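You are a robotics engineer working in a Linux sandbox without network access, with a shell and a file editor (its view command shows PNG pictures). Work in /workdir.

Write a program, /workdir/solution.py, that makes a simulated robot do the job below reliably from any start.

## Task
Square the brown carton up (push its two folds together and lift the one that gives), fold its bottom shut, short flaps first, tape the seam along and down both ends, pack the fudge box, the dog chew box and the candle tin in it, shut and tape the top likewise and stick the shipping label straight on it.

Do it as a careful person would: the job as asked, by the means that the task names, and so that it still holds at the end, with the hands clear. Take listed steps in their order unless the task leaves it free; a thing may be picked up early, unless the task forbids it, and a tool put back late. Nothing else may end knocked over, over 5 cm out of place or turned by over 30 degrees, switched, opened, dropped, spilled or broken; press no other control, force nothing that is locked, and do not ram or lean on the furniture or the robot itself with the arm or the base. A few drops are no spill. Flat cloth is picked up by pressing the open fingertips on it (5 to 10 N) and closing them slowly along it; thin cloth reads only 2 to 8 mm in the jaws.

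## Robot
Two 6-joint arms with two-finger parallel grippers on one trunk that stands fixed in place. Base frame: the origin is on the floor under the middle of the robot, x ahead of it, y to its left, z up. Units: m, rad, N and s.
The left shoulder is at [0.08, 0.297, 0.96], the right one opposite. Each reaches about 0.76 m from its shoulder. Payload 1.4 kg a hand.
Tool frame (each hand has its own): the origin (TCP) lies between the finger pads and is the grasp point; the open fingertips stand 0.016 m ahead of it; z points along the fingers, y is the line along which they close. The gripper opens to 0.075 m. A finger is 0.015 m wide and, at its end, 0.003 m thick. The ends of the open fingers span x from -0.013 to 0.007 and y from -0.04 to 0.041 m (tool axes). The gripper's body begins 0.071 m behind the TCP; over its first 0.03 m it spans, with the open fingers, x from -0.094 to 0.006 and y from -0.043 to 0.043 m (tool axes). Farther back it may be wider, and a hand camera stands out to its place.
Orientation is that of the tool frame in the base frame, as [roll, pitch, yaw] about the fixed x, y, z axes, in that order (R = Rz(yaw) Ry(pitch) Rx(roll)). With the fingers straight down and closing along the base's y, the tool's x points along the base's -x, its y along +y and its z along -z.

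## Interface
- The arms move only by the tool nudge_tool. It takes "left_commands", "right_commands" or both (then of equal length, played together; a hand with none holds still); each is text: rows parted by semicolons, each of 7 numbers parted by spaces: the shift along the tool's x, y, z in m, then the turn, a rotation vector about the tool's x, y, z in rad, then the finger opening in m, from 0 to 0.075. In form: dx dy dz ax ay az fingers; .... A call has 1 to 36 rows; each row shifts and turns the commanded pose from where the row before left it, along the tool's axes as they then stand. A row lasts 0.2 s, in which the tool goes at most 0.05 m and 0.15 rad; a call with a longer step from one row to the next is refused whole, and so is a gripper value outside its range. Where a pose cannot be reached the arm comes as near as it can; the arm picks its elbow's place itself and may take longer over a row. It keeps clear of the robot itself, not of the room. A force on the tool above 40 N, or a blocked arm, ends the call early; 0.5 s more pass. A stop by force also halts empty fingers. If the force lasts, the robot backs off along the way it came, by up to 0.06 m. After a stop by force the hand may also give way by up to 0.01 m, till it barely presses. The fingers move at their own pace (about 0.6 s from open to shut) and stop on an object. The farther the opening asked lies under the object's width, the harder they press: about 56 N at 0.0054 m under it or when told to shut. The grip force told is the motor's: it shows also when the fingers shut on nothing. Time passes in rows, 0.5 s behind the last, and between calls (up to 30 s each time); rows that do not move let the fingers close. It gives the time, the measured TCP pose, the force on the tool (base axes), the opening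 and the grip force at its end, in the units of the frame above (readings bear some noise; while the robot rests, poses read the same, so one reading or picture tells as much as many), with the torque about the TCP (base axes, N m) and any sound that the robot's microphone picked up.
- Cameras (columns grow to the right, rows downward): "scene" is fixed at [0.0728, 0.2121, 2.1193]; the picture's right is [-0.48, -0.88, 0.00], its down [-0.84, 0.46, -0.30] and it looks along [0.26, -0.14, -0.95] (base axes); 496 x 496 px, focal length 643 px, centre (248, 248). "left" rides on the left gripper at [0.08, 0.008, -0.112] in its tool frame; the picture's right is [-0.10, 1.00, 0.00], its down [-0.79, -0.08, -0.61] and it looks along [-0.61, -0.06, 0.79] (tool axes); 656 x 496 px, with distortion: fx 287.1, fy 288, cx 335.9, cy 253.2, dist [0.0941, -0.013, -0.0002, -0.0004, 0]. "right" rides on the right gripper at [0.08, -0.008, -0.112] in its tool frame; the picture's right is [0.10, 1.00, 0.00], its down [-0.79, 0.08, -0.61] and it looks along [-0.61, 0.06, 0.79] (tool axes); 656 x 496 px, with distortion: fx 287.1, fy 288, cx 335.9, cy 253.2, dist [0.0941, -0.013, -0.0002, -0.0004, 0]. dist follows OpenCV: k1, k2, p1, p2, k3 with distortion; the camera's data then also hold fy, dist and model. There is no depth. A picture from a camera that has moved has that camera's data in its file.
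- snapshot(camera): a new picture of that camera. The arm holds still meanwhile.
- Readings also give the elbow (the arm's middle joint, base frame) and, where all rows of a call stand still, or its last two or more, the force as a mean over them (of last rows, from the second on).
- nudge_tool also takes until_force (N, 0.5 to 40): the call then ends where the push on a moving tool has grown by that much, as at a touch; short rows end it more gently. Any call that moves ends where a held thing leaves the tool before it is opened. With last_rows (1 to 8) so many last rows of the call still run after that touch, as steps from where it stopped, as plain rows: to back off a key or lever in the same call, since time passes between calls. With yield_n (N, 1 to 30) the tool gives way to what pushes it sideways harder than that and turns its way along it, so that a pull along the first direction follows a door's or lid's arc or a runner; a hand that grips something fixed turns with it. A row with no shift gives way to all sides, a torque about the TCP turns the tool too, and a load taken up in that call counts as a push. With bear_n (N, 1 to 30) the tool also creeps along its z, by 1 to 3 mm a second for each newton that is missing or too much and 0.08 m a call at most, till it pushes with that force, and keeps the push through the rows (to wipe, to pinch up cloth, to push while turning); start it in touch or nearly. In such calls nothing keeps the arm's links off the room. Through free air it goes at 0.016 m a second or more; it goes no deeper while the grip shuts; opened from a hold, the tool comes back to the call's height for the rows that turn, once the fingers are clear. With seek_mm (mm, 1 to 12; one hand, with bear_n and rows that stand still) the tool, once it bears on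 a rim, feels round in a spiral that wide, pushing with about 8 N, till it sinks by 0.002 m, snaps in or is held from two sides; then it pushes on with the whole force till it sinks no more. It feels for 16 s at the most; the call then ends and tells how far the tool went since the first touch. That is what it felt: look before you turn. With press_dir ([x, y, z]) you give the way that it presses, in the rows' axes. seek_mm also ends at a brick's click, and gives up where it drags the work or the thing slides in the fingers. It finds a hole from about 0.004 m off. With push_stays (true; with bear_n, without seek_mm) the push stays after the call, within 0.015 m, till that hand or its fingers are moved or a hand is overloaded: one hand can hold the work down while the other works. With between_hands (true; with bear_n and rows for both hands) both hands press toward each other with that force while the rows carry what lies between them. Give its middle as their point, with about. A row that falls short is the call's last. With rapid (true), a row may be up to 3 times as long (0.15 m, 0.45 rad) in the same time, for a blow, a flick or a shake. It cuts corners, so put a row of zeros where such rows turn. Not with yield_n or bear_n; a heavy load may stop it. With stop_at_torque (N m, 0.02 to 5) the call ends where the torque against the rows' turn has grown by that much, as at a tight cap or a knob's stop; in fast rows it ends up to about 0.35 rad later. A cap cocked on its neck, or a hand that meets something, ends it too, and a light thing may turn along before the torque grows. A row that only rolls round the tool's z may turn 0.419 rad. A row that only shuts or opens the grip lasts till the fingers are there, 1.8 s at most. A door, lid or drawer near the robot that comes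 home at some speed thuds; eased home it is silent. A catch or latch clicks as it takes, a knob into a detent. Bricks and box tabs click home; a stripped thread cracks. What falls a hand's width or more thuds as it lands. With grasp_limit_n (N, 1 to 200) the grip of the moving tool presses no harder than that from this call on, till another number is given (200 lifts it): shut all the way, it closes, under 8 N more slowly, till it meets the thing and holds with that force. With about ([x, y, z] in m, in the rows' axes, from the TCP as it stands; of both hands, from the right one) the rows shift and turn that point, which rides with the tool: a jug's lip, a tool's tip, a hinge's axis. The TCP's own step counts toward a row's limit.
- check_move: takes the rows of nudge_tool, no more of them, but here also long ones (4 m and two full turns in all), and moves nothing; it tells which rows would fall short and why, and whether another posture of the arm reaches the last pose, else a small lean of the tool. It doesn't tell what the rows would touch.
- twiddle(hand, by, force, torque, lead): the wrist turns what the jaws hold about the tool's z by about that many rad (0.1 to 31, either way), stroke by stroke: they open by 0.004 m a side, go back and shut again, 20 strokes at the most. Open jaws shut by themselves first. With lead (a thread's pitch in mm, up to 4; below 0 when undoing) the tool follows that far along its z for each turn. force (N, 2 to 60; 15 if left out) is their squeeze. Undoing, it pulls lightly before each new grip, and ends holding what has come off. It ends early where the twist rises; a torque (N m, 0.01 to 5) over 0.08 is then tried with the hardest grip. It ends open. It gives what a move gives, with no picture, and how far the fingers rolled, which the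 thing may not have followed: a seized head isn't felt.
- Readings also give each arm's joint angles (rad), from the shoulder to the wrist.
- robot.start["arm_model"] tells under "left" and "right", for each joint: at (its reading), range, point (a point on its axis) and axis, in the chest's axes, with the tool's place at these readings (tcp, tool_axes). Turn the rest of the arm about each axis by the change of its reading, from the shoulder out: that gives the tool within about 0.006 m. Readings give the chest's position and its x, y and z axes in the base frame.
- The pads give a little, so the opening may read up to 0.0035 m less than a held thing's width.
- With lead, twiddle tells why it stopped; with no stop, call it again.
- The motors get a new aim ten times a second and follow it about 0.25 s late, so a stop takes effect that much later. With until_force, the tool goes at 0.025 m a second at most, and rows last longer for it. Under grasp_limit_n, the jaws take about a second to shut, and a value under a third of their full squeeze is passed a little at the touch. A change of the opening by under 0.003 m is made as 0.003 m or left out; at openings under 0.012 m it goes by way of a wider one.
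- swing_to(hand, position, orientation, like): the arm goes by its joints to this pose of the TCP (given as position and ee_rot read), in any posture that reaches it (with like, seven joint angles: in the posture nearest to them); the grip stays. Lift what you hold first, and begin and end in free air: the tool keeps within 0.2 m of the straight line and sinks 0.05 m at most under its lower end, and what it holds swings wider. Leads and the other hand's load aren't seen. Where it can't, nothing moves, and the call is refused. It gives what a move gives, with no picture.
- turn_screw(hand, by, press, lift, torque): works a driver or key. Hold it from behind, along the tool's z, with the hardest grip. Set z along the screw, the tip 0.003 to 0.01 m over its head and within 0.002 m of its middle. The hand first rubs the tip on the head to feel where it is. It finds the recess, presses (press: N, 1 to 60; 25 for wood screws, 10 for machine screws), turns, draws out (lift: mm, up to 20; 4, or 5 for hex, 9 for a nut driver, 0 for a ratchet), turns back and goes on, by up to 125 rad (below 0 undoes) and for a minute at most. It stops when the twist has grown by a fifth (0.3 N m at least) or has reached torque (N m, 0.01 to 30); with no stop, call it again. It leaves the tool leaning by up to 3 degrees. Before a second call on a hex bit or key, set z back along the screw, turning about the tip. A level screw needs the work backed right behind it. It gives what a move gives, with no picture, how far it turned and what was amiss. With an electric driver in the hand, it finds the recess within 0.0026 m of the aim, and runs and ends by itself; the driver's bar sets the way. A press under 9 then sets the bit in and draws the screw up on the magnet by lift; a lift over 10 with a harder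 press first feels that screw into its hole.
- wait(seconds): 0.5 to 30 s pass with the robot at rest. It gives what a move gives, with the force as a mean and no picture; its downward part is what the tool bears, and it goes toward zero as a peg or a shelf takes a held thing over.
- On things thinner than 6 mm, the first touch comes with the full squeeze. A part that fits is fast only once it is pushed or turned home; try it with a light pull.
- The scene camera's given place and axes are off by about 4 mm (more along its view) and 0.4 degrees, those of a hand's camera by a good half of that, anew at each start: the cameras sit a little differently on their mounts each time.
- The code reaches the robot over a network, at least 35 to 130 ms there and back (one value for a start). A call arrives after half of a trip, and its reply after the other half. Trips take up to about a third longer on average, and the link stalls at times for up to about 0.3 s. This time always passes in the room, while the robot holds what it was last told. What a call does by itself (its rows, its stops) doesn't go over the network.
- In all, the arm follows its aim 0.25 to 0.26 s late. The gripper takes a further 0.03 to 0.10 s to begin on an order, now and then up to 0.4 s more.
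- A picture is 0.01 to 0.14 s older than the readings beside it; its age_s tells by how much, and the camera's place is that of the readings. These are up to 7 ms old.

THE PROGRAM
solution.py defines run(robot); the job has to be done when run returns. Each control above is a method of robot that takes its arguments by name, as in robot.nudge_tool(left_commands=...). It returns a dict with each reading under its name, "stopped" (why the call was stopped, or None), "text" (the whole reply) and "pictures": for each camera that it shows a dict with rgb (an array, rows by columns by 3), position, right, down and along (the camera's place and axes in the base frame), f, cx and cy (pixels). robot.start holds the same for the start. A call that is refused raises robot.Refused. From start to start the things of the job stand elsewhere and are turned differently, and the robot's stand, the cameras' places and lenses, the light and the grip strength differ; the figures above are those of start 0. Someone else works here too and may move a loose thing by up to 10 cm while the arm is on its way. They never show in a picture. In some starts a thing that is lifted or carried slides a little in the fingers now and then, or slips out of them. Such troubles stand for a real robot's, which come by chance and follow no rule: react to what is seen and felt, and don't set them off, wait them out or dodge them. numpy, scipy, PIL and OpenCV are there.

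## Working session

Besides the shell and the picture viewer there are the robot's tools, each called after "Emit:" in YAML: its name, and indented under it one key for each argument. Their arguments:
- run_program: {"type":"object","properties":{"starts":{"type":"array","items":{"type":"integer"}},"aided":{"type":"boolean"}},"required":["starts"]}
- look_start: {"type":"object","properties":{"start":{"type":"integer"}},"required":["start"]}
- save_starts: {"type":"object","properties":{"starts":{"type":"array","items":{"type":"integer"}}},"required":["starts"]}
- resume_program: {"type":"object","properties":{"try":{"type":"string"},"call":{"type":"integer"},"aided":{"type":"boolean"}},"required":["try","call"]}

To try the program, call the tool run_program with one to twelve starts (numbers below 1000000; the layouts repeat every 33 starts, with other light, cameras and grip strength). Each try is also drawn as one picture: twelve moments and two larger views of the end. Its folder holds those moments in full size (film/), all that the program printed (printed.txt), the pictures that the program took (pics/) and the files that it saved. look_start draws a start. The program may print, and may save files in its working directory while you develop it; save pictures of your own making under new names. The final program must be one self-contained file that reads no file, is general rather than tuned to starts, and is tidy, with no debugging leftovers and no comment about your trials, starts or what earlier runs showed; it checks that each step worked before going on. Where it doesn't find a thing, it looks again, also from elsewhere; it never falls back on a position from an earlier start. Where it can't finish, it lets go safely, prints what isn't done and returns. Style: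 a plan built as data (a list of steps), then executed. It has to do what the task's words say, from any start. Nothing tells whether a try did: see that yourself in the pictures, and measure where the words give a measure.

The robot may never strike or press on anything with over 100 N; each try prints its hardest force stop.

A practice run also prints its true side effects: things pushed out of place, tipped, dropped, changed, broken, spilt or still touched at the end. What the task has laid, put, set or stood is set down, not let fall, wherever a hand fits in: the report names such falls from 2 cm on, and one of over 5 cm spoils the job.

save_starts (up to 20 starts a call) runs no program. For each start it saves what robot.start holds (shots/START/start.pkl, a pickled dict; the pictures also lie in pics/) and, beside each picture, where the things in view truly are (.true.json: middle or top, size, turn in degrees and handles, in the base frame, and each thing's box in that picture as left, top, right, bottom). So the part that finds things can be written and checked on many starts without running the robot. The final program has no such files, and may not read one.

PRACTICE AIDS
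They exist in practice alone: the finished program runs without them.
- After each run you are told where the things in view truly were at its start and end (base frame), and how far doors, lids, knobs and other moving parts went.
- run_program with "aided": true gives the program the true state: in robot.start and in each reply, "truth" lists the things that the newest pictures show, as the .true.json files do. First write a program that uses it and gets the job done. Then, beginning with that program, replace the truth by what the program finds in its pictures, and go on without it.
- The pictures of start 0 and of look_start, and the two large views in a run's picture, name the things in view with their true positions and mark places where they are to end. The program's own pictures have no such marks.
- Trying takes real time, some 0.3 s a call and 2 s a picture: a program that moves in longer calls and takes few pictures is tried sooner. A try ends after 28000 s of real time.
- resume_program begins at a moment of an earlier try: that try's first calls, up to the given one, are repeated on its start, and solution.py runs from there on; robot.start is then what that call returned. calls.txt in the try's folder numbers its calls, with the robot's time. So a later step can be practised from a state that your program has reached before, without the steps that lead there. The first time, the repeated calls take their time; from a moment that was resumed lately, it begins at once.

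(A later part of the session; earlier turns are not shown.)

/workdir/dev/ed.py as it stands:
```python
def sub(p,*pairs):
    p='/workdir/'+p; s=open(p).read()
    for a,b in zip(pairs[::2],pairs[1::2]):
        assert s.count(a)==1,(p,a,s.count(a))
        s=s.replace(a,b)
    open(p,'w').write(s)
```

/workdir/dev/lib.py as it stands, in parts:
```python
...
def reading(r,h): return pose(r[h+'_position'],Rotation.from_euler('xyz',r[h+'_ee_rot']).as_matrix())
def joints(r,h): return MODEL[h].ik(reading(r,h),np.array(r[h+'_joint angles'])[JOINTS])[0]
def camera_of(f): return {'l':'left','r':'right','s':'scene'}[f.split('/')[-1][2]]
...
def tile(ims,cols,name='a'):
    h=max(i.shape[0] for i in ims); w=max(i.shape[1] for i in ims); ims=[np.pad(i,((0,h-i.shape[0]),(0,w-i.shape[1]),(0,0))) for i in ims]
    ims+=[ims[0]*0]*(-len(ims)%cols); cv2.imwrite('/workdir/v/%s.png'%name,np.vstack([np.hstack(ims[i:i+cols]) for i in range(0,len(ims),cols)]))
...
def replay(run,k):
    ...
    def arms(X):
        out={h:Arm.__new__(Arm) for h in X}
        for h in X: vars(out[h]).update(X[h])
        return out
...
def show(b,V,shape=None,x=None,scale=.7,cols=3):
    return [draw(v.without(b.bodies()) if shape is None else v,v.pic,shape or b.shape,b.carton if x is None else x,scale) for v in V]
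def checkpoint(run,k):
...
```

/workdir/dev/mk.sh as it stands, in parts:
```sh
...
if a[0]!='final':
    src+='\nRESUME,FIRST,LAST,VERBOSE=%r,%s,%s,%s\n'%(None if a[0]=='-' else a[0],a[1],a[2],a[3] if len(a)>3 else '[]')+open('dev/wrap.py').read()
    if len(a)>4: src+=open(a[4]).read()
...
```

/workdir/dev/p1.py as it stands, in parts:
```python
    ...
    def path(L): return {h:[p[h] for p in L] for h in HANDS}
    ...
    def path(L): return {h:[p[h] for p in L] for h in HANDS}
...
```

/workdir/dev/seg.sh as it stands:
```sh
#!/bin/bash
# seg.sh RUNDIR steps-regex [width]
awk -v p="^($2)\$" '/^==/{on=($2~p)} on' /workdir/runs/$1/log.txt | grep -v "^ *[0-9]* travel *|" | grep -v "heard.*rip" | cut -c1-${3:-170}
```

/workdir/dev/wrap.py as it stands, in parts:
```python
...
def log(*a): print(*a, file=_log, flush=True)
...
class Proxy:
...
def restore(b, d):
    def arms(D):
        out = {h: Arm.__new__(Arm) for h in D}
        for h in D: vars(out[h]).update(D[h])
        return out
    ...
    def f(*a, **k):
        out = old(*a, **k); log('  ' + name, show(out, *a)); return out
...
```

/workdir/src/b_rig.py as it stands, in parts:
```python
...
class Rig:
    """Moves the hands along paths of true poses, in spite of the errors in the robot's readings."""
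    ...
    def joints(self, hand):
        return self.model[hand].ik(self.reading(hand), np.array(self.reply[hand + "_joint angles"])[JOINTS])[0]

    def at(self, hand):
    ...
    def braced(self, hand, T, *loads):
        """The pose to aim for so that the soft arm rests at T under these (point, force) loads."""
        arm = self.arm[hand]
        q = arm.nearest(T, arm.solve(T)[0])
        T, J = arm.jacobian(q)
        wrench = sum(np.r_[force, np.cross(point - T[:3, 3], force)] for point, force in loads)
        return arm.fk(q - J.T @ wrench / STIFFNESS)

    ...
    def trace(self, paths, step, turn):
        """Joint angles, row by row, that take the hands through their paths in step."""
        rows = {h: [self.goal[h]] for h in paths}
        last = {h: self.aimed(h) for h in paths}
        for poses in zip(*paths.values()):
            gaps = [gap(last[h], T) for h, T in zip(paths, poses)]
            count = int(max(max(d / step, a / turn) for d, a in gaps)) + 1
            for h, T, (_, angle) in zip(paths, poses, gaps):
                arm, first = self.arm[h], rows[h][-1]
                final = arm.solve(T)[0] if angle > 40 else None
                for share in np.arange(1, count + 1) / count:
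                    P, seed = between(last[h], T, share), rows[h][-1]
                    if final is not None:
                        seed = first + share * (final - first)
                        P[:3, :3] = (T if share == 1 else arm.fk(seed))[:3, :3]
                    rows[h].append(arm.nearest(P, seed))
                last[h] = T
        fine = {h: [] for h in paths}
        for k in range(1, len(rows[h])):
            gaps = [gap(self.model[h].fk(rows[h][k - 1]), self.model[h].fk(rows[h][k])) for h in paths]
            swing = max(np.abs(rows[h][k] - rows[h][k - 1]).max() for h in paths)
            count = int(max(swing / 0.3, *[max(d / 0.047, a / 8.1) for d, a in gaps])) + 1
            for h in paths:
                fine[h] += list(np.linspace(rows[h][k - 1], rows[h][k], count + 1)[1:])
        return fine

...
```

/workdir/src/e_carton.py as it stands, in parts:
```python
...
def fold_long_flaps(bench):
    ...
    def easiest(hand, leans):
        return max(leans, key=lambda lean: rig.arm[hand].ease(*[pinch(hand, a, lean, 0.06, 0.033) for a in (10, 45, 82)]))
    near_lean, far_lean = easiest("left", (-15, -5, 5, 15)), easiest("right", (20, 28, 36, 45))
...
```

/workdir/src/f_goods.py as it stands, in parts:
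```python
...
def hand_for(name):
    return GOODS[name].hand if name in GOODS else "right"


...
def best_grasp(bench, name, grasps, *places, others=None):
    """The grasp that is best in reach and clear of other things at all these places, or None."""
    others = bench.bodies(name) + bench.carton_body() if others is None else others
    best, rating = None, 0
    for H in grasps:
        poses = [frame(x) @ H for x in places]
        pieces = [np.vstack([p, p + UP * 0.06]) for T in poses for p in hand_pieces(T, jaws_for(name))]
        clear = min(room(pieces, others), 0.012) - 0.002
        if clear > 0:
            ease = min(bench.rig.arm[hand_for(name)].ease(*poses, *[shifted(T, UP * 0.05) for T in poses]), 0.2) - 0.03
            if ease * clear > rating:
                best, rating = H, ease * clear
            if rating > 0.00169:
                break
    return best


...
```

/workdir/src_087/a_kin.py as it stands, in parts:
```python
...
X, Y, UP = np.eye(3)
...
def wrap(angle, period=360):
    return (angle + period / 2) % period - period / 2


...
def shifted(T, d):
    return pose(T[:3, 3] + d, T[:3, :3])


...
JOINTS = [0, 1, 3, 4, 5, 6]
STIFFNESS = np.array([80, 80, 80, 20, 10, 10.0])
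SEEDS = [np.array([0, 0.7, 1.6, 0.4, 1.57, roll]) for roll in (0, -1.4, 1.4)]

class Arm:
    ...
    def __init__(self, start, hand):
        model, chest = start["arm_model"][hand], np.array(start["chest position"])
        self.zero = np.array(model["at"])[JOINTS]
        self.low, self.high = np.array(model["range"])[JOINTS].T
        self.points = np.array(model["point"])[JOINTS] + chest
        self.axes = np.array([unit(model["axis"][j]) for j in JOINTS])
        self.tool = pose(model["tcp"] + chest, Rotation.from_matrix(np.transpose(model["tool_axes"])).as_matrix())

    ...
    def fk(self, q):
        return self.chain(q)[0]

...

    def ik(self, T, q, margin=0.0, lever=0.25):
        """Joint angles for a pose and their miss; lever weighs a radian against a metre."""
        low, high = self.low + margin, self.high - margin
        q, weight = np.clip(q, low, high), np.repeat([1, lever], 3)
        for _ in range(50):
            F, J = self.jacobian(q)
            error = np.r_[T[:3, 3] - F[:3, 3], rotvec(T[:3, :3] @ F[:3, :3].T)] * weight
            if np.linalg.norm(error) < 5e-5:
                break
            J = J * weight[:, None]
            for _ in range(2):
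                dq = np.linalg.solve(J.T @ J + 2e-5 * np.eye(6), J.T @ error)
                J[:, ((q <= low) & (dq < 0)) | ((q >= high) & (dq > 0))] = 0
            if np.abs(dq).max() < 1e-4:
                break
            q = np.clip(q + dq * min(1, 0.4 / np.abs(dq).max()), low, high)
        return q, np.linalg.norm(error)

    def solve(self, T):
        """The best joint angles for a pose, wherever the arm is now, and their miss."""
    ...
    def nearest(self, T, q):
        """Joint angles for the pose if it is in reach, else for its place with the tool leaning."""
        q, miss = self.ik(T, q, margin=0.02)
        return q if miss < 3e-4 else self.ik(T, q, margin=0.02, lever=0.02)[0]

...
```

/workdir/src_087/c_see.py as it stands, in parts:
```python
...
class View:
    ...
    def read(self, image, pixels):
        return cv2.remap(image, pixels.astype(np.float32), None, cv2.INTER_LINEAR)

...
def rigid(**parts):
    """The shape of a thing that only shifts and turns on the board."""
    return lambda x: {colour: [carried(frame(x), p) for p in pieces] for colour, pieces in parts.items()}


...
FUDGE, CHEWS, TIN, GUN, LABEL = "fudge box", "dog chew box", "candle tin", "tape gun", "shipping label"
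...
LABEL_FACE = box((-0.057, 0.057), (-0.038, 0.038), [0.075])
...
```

Emit:
run_program:
  starts: [5,4]
  aided: true

```text
start 5: the program ran to its end; ended at 56 s after 31 calls; force stops 2, the hardest at 40 N; side effects: none; picture: runs/096_start5/film.png
truly, at the start (base frame, m): brown carton middle [0.377, 0.056, 0.75], turned -89.0 degrees; fudge box middle [0.257, 0.299, 0.766], turned -85.0 degrees; brown carton inside top [0.333, 0.055, 0.836], turned -89.0 degrees; dog chew box middle [0.371, 0.252, 0.768], turned 134.0 degrees; candle tin middle [0.274, -0.296, 0.768], turned -89.0 degrees; shipping label middle [0.492, 0.323, 0.823], turned -89.0 degrees; brown carton back bottom flap middle [0.286, -0.115, 0.76], turned to 0.0 degrees (shut 90.0, open 0.0); brown carton front bottom flap middle [0.283, 0.054, 0.75], turned to 0.0 degrees (shut 90.0, open 0.0); brown carton left bottom flap middle [0.287, 0.09, 0.757], turned to 0.0 degrees (shut 90.0, open 0.0); brown carton back wall middle [0.38, -0.114, 0.76], turned to 178.0 degrees (shut 90.0, open 0.0); grey packing board middle [0.404, -0.028, 0.744], turned -89.0 degrees; brown carton left wall middle [0.376, 0.091, 0.757], turned to 2.0 degrees (shut 90.0, open 0.0); brown carton back top flap middle [0.474, -0.112, 0.76], turned to 0.0 degrees (shut 90.0, open 0.0); brown carton front top flap middle [0.471, 0.058, 0.75], turned to 0.0 degrees (shut 90.0, open 0.0); brown carton left top flap middle [0.466, 0.093, 0.757], turned to 0.0 degrees (shut 90.0, open 0.0); label feeder middle [0.518, 0.324, 0.785], turned -89.0 degrees
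truly, at the end (base frame, m): brown carton middle [0.377, 0.056, 0.75], turned -89.0 degrees; fudge box middle [0.257, 0.299, 0.766], turned -85.0 degrees; brown carton inside top [0.333, 0.055, 0.836], turned -89.0 degrees; dog chew box middle [0.371, 0.252, 0.768], turned 134.0 degrees; candle tin middle [0.274, -0.296, 0.768], turned -89.0 degrees; shipping label middle [0.492, 0.323, 0.823], turned -89.0 degrees; brown carton left top flap middle [0.466, 0.093, 0.757], turned to 0.0 degrees (shut 90.0, open 0.0); brown carton front top flap middle [0.471, 0.058, 0.75], turned to 0.0 degrees (shut 90.0, open 0.0); carton leaflet middle [0.747, 0.012, 0.873], turned -98.0 degrees; label feeder middle [0.518, 0.324, 0.785], turned -89.0 degrees; brown carton left wall middle [0.376, 0.091, 0.757], turned to 2.0 degrees (shut 90.0, open 0.0); red tape gun middle [0.4, -0.404, 0.777], turned 11.0 degrees; grey packing board middle [0.404, -0.028, 0.744], turned -89.0 degrees; brown carton back top flap middle [0.474, -0.112, 0.76], turned to 0.0 degrees (shut 90.0, open 0.0); brown carton left bottom flap middle [0.287, 0.09, 0.757], turned to 0.0 degrees (shut 90.0, open 0.0); brown carton front bottom flap middle [0.283, 0.054, 0.75], turned to 0.0 degrees (shut 90.0, open 0.0)
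truly, parts that move: brown carton back bottom flap turns from 90 (shut) to 0 (open) degrees: 0 at the start, 0 to 0 on the way, 0 at the end; brown carton front bottom flap turns from 90 (shut) to 0 (open) degrees: 0 at the start, 0 to 0 on the way, 0 at the end; brown carton left bottom flap turns from 90 (shut) to 0 (open) degrees: 0 at the start, 0 to 0 on the way, 0 at the end; brown carton back wall turns from 90 (shut) to 0 (open) degrees: 178 at the start, 178 to 178 on the way, 178 at the end; brown carton left wall turns from 90 (shut) to 0 (open) degrees: 2 at the start, 2 to 2 on the way, 2 at the end; brown carton back top flap turns from 90 (shut) to 0 (open) degrees: 0 at the start, 0 to 0 on the way, 0 at the end; brown carton front top flap turns from 90 (shut) to 0 (open) degrees: 0 at the start, 0 to 0 on the way, 0 at the end; brown carton left top flap turns from 90 (shut) to 0 (open) degrees: 0 at the start, 0 to 0 on the way, 0 at the end

start 4: the program ran to its end; ended at 52 s after 27 calls; force stops 0; side effects: none; picture: runs/096_start4/film.png
truly, at the start (base frame, m): brown carton middle [0.426, 0.051, 0.75], turned -89.0 degrees; fudge box middle [0.325, 0.339, 0.766], turned -99.0 degrees; brown carton inside top [0.381, 0.051, 0.836], turned -89.0 degrees; dog chew box middle [0.422, 0.28, 0.768], turned 111.0 degrees; candle tin middle [0.32, -0.3, 0.768], turned -89.0 degrees; shipping label middle [0.542, 0.318, 0.823], turned -89.0 degrees; red tape gun middle [0.445, -0.409, 0.777], turned 11.0 degrees; brown carton left bottom flap middle [0.335, 0.085, 0.757], turned to 0.0 degrees (shut 90.0, open 0.0); brown carton left wall middle [0.425, 0.086, 0.757], turned to 2.0 degrees (shut 90.0, open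 0.0); brown carton front bottom flap middle [0.332, 0.05, 0.75], turned to 0.0 degrees (shut 90.0, open 0.0); brown carton right bottom flap middle [0.338, -0.155, 0.753], turned to -0.0 degrees (shut 90.0, open 0.0); label feeder middle [0.568, 0.318, 0.785], turned -89.0 degrees; brown carton back bottom flap middle [0.334, -0.12, 0.76], turned to 0.0 degrees (shut 90.0, open 0.0); brown carton left top flap middle [0.515, 0.088, 0.757], turned to 0.0 degrees (shut 90.0, open 0.0); brown carton right wall middle [0.428, -0.154, 0.753], turned to 2.0 degrees (shut 90.0, open 0.0); brown carton back wall middle [0.428, -0.119, 0.76], turned to 178.0 degrees (shut 90.0, open 0.0)
truly, at the end (base frame, m): brown carton middle [0.426, 0.051, 0.75], turned -89.0 degrees; fudge box middle [0.325, 0.339, 0.766], turned -99.0 degrees; brown carton inside top [0.381, 0.051, 0.836], turned -89.0 degrees; dog chew box middle [0.422, 0.28, 0.768], turned 111.0 degrees; candle tin middle [0.32, -0.3, 0.768], turned -89.0 degrees; shipping label middle [0.542, 0.318, 0.823], turned -89.0 degrees; red tape gun middle [0.445, -0.409, 0.777], turned 11.0 degrees; brown carton left top flap middle [0.515, 0.088, 0.757], turned to 0.0 degrees (shut 90.0, open 0.0); brown carton front top flap middle [0.519, 0.052, 0.75], turned to 0.0 degrees (shut 90.0, open 0.0); brown carton left wall middle [0.425, 0.086, 0.757], turned to 2.0 degrees (shut 90.0, open 0.0); label feeder middle [0.568, 0.318, 0.785], turned -89.0 degrees; brown carton left bottom flap middle [0.335, 0.085, 0.757], turned to 0.0 degrees (shut 90.0, open 0.0); grey packing board middle [0.452, -0.033, 0.744], turned -89.0 degrees; brown carton front bottom flap middle [0.332, 0.05, 0.75], turned to 0.0 degrees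 (shut 90.0, open 0.0); brown carton back top flap middle [0.522, -0.117, 0.76], turned to 0.0 degrees (shut 90.0, open 0.0); brown carton back wall middle [0.428, -0.119, 0.76], turned to 178.0 degrees (shut 90.0, open 0.0)
truly, parts that move: brown carton left bottom flap turns from 90 (shut) to 0 (open) degrees: 0 at the start, 0 to 0 on the way, 0 at the end; brown carton left wall turns from 90 (shut) to 0 (open) degrees: 2 at the start, 2 to 2 on the way, 2 at the end; brown carton front bottom flap turns from 90 (shut) to 0 (open) degrees: 0 at the start, 0 to 0 on the way, 0 at the end; brown carton right bottom flap turns from 90 (shut) to 0 (open) degrees: -0 at the start, -0 to -0 on the way, -0 at the end; brown carton back bottom flap turns from 90 (shut) to 0 (open) degrees: 0 at the start, 0 to 0 on the way, 0 at the end; brown carton left top flap turns from 90 (shut) to 0 (open) degrees: 0 at the start, 0 to 0 on the way, 0 at the end; brown carton right wall turns from 90 (shut) to 0 (open) degrees: 2 at the start, 2 to 2 on the way, 2 at the end; brown carton back wall turns from 90 (shut) to 0 (open) degrees: 178 at the start, 178 to 178 on the way, 178 at the end
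```

```bash
cd /workdir; cat runs/096*/log.txt | cut -c1-150
```

```text
== 0 x
0 100 | 0,100,87 F1,0,0 M0,0,0 | 0,100,87 F1,0,0 M0,0,0
0 85 | 0,85,87 F1,0,1 M0,0,0 | 0,85,86 F1,1,1 M0,0,0
10 72 | 10,72,86 F0,0,1 M0,0,0 | 10,72,86 F1,-2,2 M0,0,0
-10 72 | -10,72,87 F0,0,2 M0,0,0 | -10,72,87 F1,1,1 M0,0,0
15 60 | 15,59,87 F0,1,1 M0,0,0 | 15,60,87 F-2,1,-1 M0,0,0
20 50 | 20,50,87 F-1,0,-1 M0,0,0 | 20,50,86 F1,-1,1 M0,0,0
0 50 | 0,50,86 F2,0,1 M1,0,0 | 0,50,87 F1,0,1 M0,0,0
30 40 | 30,40,87 F1,0,1 M0,0,0 | 30,40,86 F0,-1,1 M0,0,0
40 29 | 39,30,86 F0,0,0 M0,0,0 | 40,30,86 F0,0,0 M0,0,0
20 29 | 19,30,86 F1,0,-1 M0,0,0 | 19,30,86 F-2,1,-1 M0,0,0
50 20 | 49,21,86 F2,-1,1 M0,0,0 | 47,25,84 F0,0,0 M0,0,0
50 10 | 44,21,81 F0,-1,1 M0,0,0 | 44,22,80 F1,0,0 M0,0,0
   27 END t52 cpu0 C[426,51,750 y-89 t0] G[445,-409,777 y11 t0] L[542,318,823 y-89 t0] Fu[325,339,766 y-99 t0] Do[422,280,768 y111 t0] Ti[320,-300,768
== 0 x
0 100 | 0,100,86 F1,0,1 M0,0,0 | 0,100,87 F2,0,0 M0,0,0
0 85 | 0,85,86 F1,0,0 M0,-1,0 | 0,85,86 F0,0,1 M0,0,0
10 72 | 10,72,85 F0,0,0 M0,-1,0 | 10,72,86 F0,-1,0 M0,0,0
-10 72 | -10,71,87 F0,0,0 M0,0,0 | -10,72,86 F1,-2,3 M0,0,0
15 60 | 15,60,84 F1,0,1 M-1,-2,0 | 15,59,87 F0,0,0 M0,0,0
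20 50 | 20,50,83 F0,0,0 M-1,-2,0 | 20,50,87 F-2,1,-2 M0,0,0
0 50 | 0,50,86 F1,-2,2 M0,0,0 | 0,49,87 F0,0,2 M0,0,0
30 40 | 30,40,81 F1,-1,0 M-1,-4,0 | 30,40,87 F2,0,0 M0,0,0
40 29 | 40,29,77 F1,-1,-1 M-2,-6,0 | 40,29,86 F2,-1,1 M0,0,0
20 29 | 20,29,82 F0,-1,0 M-1,-3,0 | 20,29,87 F2,0,2 M0,0,0
50 20 | 49,28,69 F-23,8,-20 M-4,-11,0 | 50,19,87 F0,0,1 M0,0,0
  TROUBLE a move was cut short: stopped in row 2 (left hand): the force on the tool passed its limit at 40 N (the readings are from after the stop); t
  TROUBLE a move was cut short: stopped in row 6 (left hand): the force on the tool passed its limit at 40 N (the readings are from after the stop); t
50 10 | 47,28,71 F5,-1,2 M0,0,0 | 44,21,81 F-1,1,1 M0,0,0
   31 END t56 cpu0 C[377,56,750 y-89 t0] G[400,-404,777 y11 t0] L[492,323,823 y-89 t0] Fu[257,299,766 y-85 t0] Do[371,252,768 y134 t0] Ti[274,-296,768
```

```bash
cd /workdir/dev; cat > t54.py <<'P'
from lib import *
for s,h,rows in ((5,'left',[(20,0,100,86,90,0),(20,0,85,86,90,0),(20,10,72,85,90,0),(20,-10,71,87,90,0),(20,15,60,84,90,0),(20,20,50,83,90,0),(20,0,50,86,90,0),(20,30,40,81,90,0),(20,40,29,77,90,0),(20,20,29,82,90,0),(20,47,28,71,90,0)]),
  (14,'right',[(-16,52,29,76,89,-31),(-16,20,72,85,89,-31),(13,41,29,77,51,-73),(-30,52,29,76,89,-110)]),(33,'right',[(13,41,29,80,51,-73),(-8,7,72,85,63,-85)]),(4,'left',[(20,44,21,81,90,0),(20,49,21,86,90,0)]),(4,'right',[(-20,47,25,84,90,0),(-20,44,22,80,90,0)])):
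    b=checkpoint('093_start%d'%s,0); m=copy.copy(b.rig.model[h]); m.low=m.low-1; m.high=m.high+1
    for r in rows:
        q=np.radians(r); print(s,h,r,np.degrees(m.ik(b.rig.arm[h].fk(q),q)[0]))
P
python3 t54.py
```

```text
5 left (20, 0, 100, 86, 90, 0) [18.   1.7 99.6 90.  89.1  0.7]
5 left (20, 0, 85, 86, 90, 0) [18.1  1.4 84.9 89.9 88.7  0.7]
5 left (20, 10, 72, 85, 90, 0) [18.3 11.6 71.3 89.4 88.7  0.9]
5 left (20, -10, 71, 87, 90, 0) [17.9 -9.3 72.3 90.3 88.2  0.5]
5 left (20, 15, 60, 84, 90, 0) [18.4 16.7 59.  88.6 88.6  0.9]
5 left (20, 20, 50, 83, 90, 0) [18.5 21.9 48.4 87.9 88.5  1. ]
5 left (20, 0, 50, 86, 90, 0) [18.2  0.5 51.4 89.3 88.   0.7]
5 left (20, 30, 40, 81, 90, 0) [18.5 32.9 36.1 87.2 88.5  1. ]
5 left (20, 40, 29, 77, 90, 0) [18.6 48.4 13.8 89.  88.4  1.1]
5 left (20, 20, 29, 82, 90, 0) [18.5 21.9 27.3 87.  88.2  1. ]
5 left (20, 47, 28, 71, 90, 0) [18.6 58.   7.3 85.8 88.4  1.1]
14 right (-16, 52, 29, 76, 89, -31) [-15.5  64.1   6.3  91.1  88.3 -32.6]
14 right (-16, 20, 72, 85, 89, -31) [-15.2  22.   70.5  89.1  88.  -32.1]
14 right (13, 41, 29, 77, 51, -73) [ 12.9  51.8   9.7  90.1  50.1 -75.2]
14 right (-30, 52, 29, 76, 89, -110) [ -29.2   59.4   15.5   86.5   88.4 -111.3]
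33 right (13, 41, 29, 80, 51, -73) [ 13.1  44.   24.   86.4  50.2 -71.5]
33 right (-8, 7, 72, 85, 63, -85) [ -7.4   7.6  71.6  88.6  62.3 -82.8]
4 left (20, 44, 21, 81, 90, 0) [20.9 40.1 27.4 74.8 91.4 -3.2]
4 left (20, 49, 21, 86, 90, 0) [20.9 44.6 28.5 79.2 91.4 -3.1]
4 right (-20, 47, 25, 84, 90, 0) [-21.3  44.6  27.8  80.8  88.1  -1.1]
4 right (-20, 44, 22, 80, 90, 0) [-21.2  41.8  24.4  77.   88.2  -1.2]
```

```bash
cd /workdir; python3 - <<'P'
import sys; sys.path.insert(0,'dev')
from ed import sub
sub('src/a_kin.py','''        self.low, self.high = np.array(model["range"])[JOINTS].T
''','''        self.low, self.high = np.array(model["range"])[JOINTS].T + MARGINS
''','''SEEDS = [''','''MARGINS = np.array([[0.035, 0.035, 0.33, 0.035, 0.035, 0.035], [-0.035] * 6])
SEEDS = [''','''    def ik(self, T, q, margin=0.0, lever=0.25):''','''    def ik(self, T, q, slack=0.0, lever=0.25):''',
'''self.low + margin, self.high - margin''','''self.low - slack, self.high + slack''',
'''        q, miss = self.ik(T, q, margin=0.02)
        return q if miss < 3e-4 else self.ik(T, q, margin=0.02, lever=0.02)[0]''','''        q, miss = self.ik(T, q)
        return q if miss < 3e-4 else self.ik(T, q, lever=0.02)[0]''')
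sub('src/b_rig.py','''        return self.model[hand].ik(self.reading(hand), np.array(self.reply[hand + "_joint angles"])[JOINTS])[0]
''','''        return self.model[hand].ik(self.reading(hand), np.array(self.reply[hand + "_joint angles"])[JOINTS], slack=0.35)[0]

    def nearest(self, hand, T, q):
        """Joint readings for the nearest pose that is in reach, both as it truly is and as it is read."""
        model = self.model[hand]
        return self.arm[hand].nearest(model.fk(model.nearest(T, q)), q)

    def ease(self, hand, *poses):
        return min(self.model[hand].ease(*poses), self.arm[hand].ease(*poses))
''','''        q = arm.nearest(T, arm.solve(T)[0])''','''        q = self.nearest(hand, T, arm.solve(T)[0])''','''rows[h].append(arm.nearest(P, seed))''','''rows[h].append(self.nearest(h, P, seed))''')
sub('src/e_carton.py','rig.arm[hand].ease(*[pinch','rig.ease(hand, *[pinch')
sub('src/f_goods.py','''min(bench.rig.arm[hand_for(name)].ease(*poses, *[shifted(T, UP * 0.05) for T in poses]), 0.2) - 0.03''','''min(bench.rig.ease(hand_for(name), *poses, *[shifted(T, UP * 0.05) for T in poses]), 0.17)''')
sub('dev/wrap.py',"for h in D: vars(out[h]).update(D[h])","for h in D: vars(out[h]).update(D[h], low=b.rig.model[h].low, high=b.rig.model[h].high)")
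P
sed -i 's/for h in X: vars(out\[h\]).update(X\[h\])/for h in X: vars(out[h]).update(X[h],low=MODEL[h].low,high=MODEL[h].high)/; s/\[JOINTS\])\[0\]$/[JOINTS],slack=.35)[0]/' dev/lib.py
dev/seg.sh 093_start9 "2" 170 | sed 's/ G\[.*Ti[^ ]* [^ ]* [^ ]*//' | head -64; sed -n 90,130p dev/mock.py
```

```text
== 2 square the carton up
  #11 carton 474,27,0 s0.77 d0.4 err -1,0,0
   63 square |l e3,1,5 w0 z751 |r e2,-2,4 w0 z750
   64 square |l e5,18,5 w0 z751 |r e0,-20,4 w0 z749
   65 square C[473,129,807 y-89 t29] |r e0,-21,4 w0 z945
   66 square C[472,127,803 y-89 t27] |r e-1,-47,12 w0 z933
   67 square C[473,128,804 y-89 t27] |r e0,-66,15 w0 z934
   68 square C[482,129,805 y-84 t27] |r e30,-81,23 w0 z939
   69 square C[495,133,805 y-77 t27] |r e82,-87,45 w0 z958
   70 square C[498,139,806 y-77 t28] |r e77,-104,28 w0 z936
  TROUBLE a move was cut short: stopped in row 2 (right hand): the arm was blocked (hand on something outside); the commanded pose is now the measured one
   71 square C[495,123,756 y-80 t2] bb=1 |r e0,0,0 w0 z943
   72 let_go C[496,112,750 y-79 t0] bb=0 |l e3,21,3 w15 z825 |r e11,4,-1 w15 z1017
  #12 carton 511,25,10 s0.88 d0.5 err -1,-1,0
   80 travel rt=0 |l e1,-1,2 w0 z838 |r e1,1,2 w0 z838
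  #13 carton 512,28,10 s0.64 d0.4 err -1,2,0
   84 square |l e2,-1,5 w0 z751 |r e2,0,5 w0 z751
   85 square C[496,111,750 y-79 t0] |l e2,16,5 w0 z751 |r e8,-22,5 w0 z750
   86 square C[497,125,806 y-78 t28] |r e21,-22,0 w0 z942
   87 square C[496,123,803 y-79 t26] |r e29,-45,29 w0 z950
   88 square C[498,123,801 y-78 t26] |r e34,-65,14 w0 z933
   89 square C[498,123,802 y-78 t26] |r e37,-84,15 w0 z931
   90 square C[498,125,805 y-78 t28] |r e39,-97,33 w0 z946
  TROUBLE a move was cut short: stopped in row 2 (right hand): the arm was blocked (hand on something outside); the commanded pose is now the measured one
   91 square C[498,111,750 y-79 t0] W=37 |r e0,0,0 w0 z933
   92 let_go C[502,98,750 y-79 t0] W=14 |l e-1,13,2 w15 z823 |r e3,-6,6 w15 z1015
  #14 carton 517,9,11 s0.37 d0.6 err -1,-3,0
  #15 carton FAIL 519,16,11 s0.22 d0.6 err 1,5,1
  #16 carton 517,9,10 s0.37 d0.6 err -1,-3,0
   108 square |l e2,-1,5 w0 z751 |r e1,1,4 w0 z750
   109 square |l e2,16,5 w0 z751 |r e7,-20,4 w0 z750
   110 square |r e16,1,-5 w0 z937
   111 square |r e5,-8,-2 w0 z919
   112 square |r e6,-8,-13 w0 z906
   113 square |r e6,-8,8 w0 z924
   114 square |r e2,-10,0 w0 z912
   115 square |r e-7,-14,-14 w0 z893
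   116 square |l e-2,2,-8 w0 z752
   117 square |l e-6,9,-7 w0 z752 |r e1,-3,-2 w0 z905
   118 overbe |l e-2,4,-6 w0 z751 |r e1,-4,-2 w0 z907
   119 overbe ft=1 |r e6,-16,6 w0 z880
   121 overbe |r e-1,0,1 w0 z931
   122 overbe |l e2,0,-2 w0 z836
  #17 carton 493,-120,13,85 s0.59 d0.4 err 2,-2,0,1
   126 END t224 cpu3 C[493,-115,750 y-76 t0] W=84
    CHECK=check; TR=truth(s); B=Bench(Fake()); REP.clear(); MOVES.clear(); NP[0]=0; t0=time.time()
    for st in PLAN[:upto]:
        CUR[0]=st.action.__name__; HELD[0]=None
        try: (survey if st is PLAN[0] else st.action)(B,*st.arguments)
        except Trouble as e: print('  TROUBLE',st.words,e); break
    by=collections.OrderedDict()
    for (a,k),v in REP.items(): by.setdefault(a,[]).append('%s %d'%(k,abs(v)))
    print(s,'b',(TR[0][:2]*1000).astype(int),'calls',B.rig.robot.n,'rows',B.rig.robot.rows,'pics',NP[0],'t%d'%(time.time()-t0),MOVES,' | '.join(a+': '+', '.join(v) for a,v in by.items()),flush=True)
if __name__=='__main__':
    for s in eval(sys.argv[1]): go(s,*[eval(a) for a in sys.argv[2:]])
```

```bash
cd /workdir; for s in 2 4 5 6 8 10 12 13 14 33 40; do echo "## $s $(dev/seg.sh 093_start$s 2 400 | grep -m1 '#' | cut -c1-32) $(dev/seg.sh 093_start$s 2 400 | grep ' square ' | sed -n '3,11p' | sed 's/.*|r e//; s/ w.*//' | tr '\n' ' ')"; done; dev/seg.sh 093_start4 2 400 | grep ' square ' | sed 's/ G\[.*Ti[^ ]* [^ ]* [^ ]*//' | cut -c1-120
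```

```text
## 2   #8 carton 438,-67,1 s0.49 d0.6 4,-27,5 0,-30,4 1,-54,14 1,-74,16 0,-91,23 -7,-26,1 -1,-10,5    61 square C[432,12,753 y-88 t1] |l e-4,3,-7 -1,-5,2 
## 4   #7 carton 431,-33,0 s0.69 d0.4 4,-24,5 -2,-24,4 -3,-51,11 -7,-71,13 -9,-88,20 -7,-38,10 -1,-10,4    53 square C[419,45,751 y-89 t1] W=95 |l e-1,3,-8 -1,-3,1 
## 5   #7 carton 368,-27,1 s0.75 d0.4 5,-23,4 -4,-25,1 -5,-51,9 -10,-71,10 -10,-88,18 -11,-81,15 -3,-14,3    53 square C[368,52,753 y-89 t1] W=95 |l e-2,3,-5 -1,-3,1 
## 6   #9 carton 459,-131,-1 s0.74 d0 4,-23,4 1,-23,3 4,-49,11 4,-68,14 6,-84,23 7,-91,27 0,-11,4    62 square C[464,-48,751 y-90 t1] |l e1,6,-7 -1,-4,1 
## 8   #7 carton 405,-117,12 s0.65 d0 11,-22,5 10,-24,0 20,-47,11 25,-63,19 33,-79,24 16,-23,6 5,-10,5    53 square C[391,-39,751 y-76 t1] W=93 |l e-5,6,-7 0,-4,2 
## 10   #5 carton 516,-41,0 s0.76 d0.4 3,-21,3 21,-23,8 3,-50,7 46,-65,23 52,-79,27 47,-93,27 45,-112,40 4,-6,15    45 square C[523,42,754 y-91 t2] |l e2,5,-8 
## 12   #9 carton 514,-164,1 s0.69 d0. 3,-22,4 -1,-21,6 3,-48,13 4,-67,14 6,-83,23 10,-99,32 8,-34,11    62 square C[524,-85,751 y-88 t1] W=95 |l e5,6,-6 0,-5,-2 
## 13   #9 carton 464,-16,-1 s0.75 d0. 3,-23,5 0,-24,4 -1,-50,12 -2,-69,15 -3,-86,22 -3,-104,30 -5,-14,1    62 square C[468,65,751 y-93 t1] W=96 |l e-1,5,-7 0,-4,-1 
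## 14   #9 carton 415,-136,0 s0.78 d0. 3,-20,2 0,-21,1 2,-46,10 3,-64,14 6,-80,21 1,-37,7 -2,-10,3    62 square C[418,-56,751 y-90 t0] |l e0,6,-8 -2,-4,2 
## 33   #7 carton 462,-59,1 s0.75 d0.4 6,-21,5 2,-20,5 1,-47,10 3,-65,15 3,-83,22 4,-100,28 -3,-29,5    53 square C[466,18,751 y-90 t0] W=94 |l e-1,5,-8 0,-6,-1 
## 40   #12 carton 518,-38,0 s0.78 d0. 3,-19,3 17,-19,6 26,-43,16 38,-60,22 36,-77,24 32,-98,27 31,-115,33 0,-7,5    80 square C[524,46,751 y-90 t1] |l e0,7,-8 
== 2 square the carton up
   45 square rt=0 |l e3,1,6 w0 z752 |r e1,-1,5 w0 z751
   46 square C[425,49,750 y-89 t0] |l e5,15,5 w0 z751 |r e4,-24,5 w0 z750
   47 square C[423,63,807 y-90 t28] |r e-2,-24,4 w0 z945
   48 square C[423,61,803 y-90 t26] |r e-3,-51,11 w0 z932
   49 square C[422,61,803 y-91 t26] |r e-7,-71,13 w0 z932
   50 square C[421,62,804 y-91 t27] |r e-9,-88,20 w0 z936
   51 square C[421,48,754 y-92 t1] W=75 |r e-7,-38,10 w0 z921
   52 square C[423,44,751 y-91 t1] W=96 |r e-1,-10,4 w0 z910
   53 square C[419,45,751 y-89 t1] W=95 |l e-1,3,-8 w0 z752
   54 square C[470,-108,752 y-89 t1] W=96 |l e-3,8,-6 w0 z753 |r e-1,-3,1 w0 z907
```

```bash
cd /workdir; dev/seg.sh 093_start9 "21" 200 | sed 's/ G\[.*Ti[^ ]* [^ ]* [^ ]*//' | grep -v "stick_ |r" | cut -c1-130 | head -60; grep -h check_label runs/093*/log.txt
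```

```text
== 21 stick the label on
  #50 shi 505,392,1 s0.80 d0.6 err -88,15,1
   435 stick_ |l e-1,0,0 w30 z828
   436 stick_ |l e-1,0,0 w30 z829
   437 stick_ |l e-1,0,-1 w30 z827
   438 stick_ |l e0,0,2 w30 z822
   439 stick_ |l e0,0,2 w0 z822
   440 stick_ |l e1,0,-1 w0 z834
   441 stick_ |l e0,-1,-2 w0 z948
   443 stick_ |l e0,2,1 w0 z934
   444 stick_ |l e1,2,-1 w0 z932
   445 stick_ |l e3,-1,3 w0 z891
   446 stick_ |l e2,0,3 w0 z860
   449 stick_ |l e3,-1,5 w12 z863
   450 stick_ |l e3,1,-2 w12 z886
  #51 carton 429,-107,53,90,90,97,97,99 s0.64 d0.5 err 2,-3,0,-1,0,7,7,9
  TROUBLE the label does not lie straight on the carton
   463 let_go |l e0,0,-1 w75 z1098 |r e1,0,-3 w75 z1101
  #52 carton 429,-107,53,91,89,99,99,101 s0.70 d0.4 err 1,-3,0,0,-1,9,9,11
  #53 shi 586,381,1 s0.51 d0.6 err -7,4,0
   476 stick_ |l e-3,-1,-1 w30 z827
   477 stick_ |l e-1,0,0 w30 z828
   478 stick_ |l e0,1,0 w30 z828
   479 stick_ |l e-1,1,2 w30 z823
   480 stick_ L[591,382,828 y-89 t0] |l e1,1,11 w0 z832
   481 stick_ L[586,381,829 y-89 t0] |l e1,0,-2 w0 z833
   482 stick_ L[533,379,923 y-88 t33] |l e1,0,-1 w0 z949
   484 stick_ L[465,-81,908 y-126 t32] |l e-2,1,0 w0 z933
   485 stick_ L[466,-82,906 y-126 t33] |l e-1,1,0 w0 z933
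   486 stick_ L[461,-78,873 y-126 t23] |l e0,-1,3 w0 z891
   487 stick_ L[461,-77,859 y-126 t0] |l e1,-1,5 w0 z862
   490 stick_ C[480,-33,800 y-36 t90] L[460,-77,856 y-126 t0] |l e1,-1,6 w12 z864
   491 stick_ L[460,-77,854 y-126 t0] |l e2,0,-1 w12 z887
   497 stick_ L[460,-77,853 y-126 t0] |r e6,7,18 w0 z855
  #54 carton 429,-107,53,90,90,98,100,103 s0.65 d0.4 err 1,-4,0,-1,0,8,10,13
  check_label 456,-76,144 s0.54
   503 END t1044 cpu2
  check_label 474,-75,142 s0.75
  check_label 453,-76,142 s0.62
  check_label 453,-70,141 s0.67
  check_label 433,-74,144 s0.67
  check_label 456,-76,144 s0.54
```

```bash
cd /workdir/dev; cat > t54.py <<'P'
from lib import *
ims=[]
for k,x in ((50,[.505,.392,1]),(53,[.586,.381,1])):
    b,V,L=replay('093_start9',k); print(b.last_seen[LABEL]*1000,[m['cam'] for m in L['views']])
    ims+=show(b,V,rigid(white=[LABEL_FACE]),np.array(x),.7)
for s in (9,4,5,10):
    D='/workdir/runs/093_start%d'%s; txt=open(D+'/log.txt').read().split('== 21')[1]
    ns=sorted(int(f.split('/')[-1][:3]) for f in glob.glob(D+'/[0-9]*l.png'))
    calls=[int(l.split()[0]) for l in txt.split('\n') if ' stick_' in l]
    for n in ns:
        if n-1 in calls and n+1 in calls: ims.append(cv2.resize(cv2.imread('%s/%03dl.png'%(D,n)),None,fx=.7,fy=.7,interpolation=cv2.INTER_AREA)); print(s,n)
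tile(ims[:6],3)
P
python3 t54.py; grep -h "shi" ../runs/093_start9/log.txt
```

```text
[593.2 377.4 529. ] ['left']
[ 504.6  391.9 1367.3] ['left']
9 442
9 483
4 356
5 379
10 356
  #4 shi 593,377,1 s0.93 d0.7 err 0,-1,0
  #50 shi 505,392,1 s0.80 d0.6 err -88,15,1
  #53 shi 586,381,1 s0.51 d0.6 err -7,4,0
```

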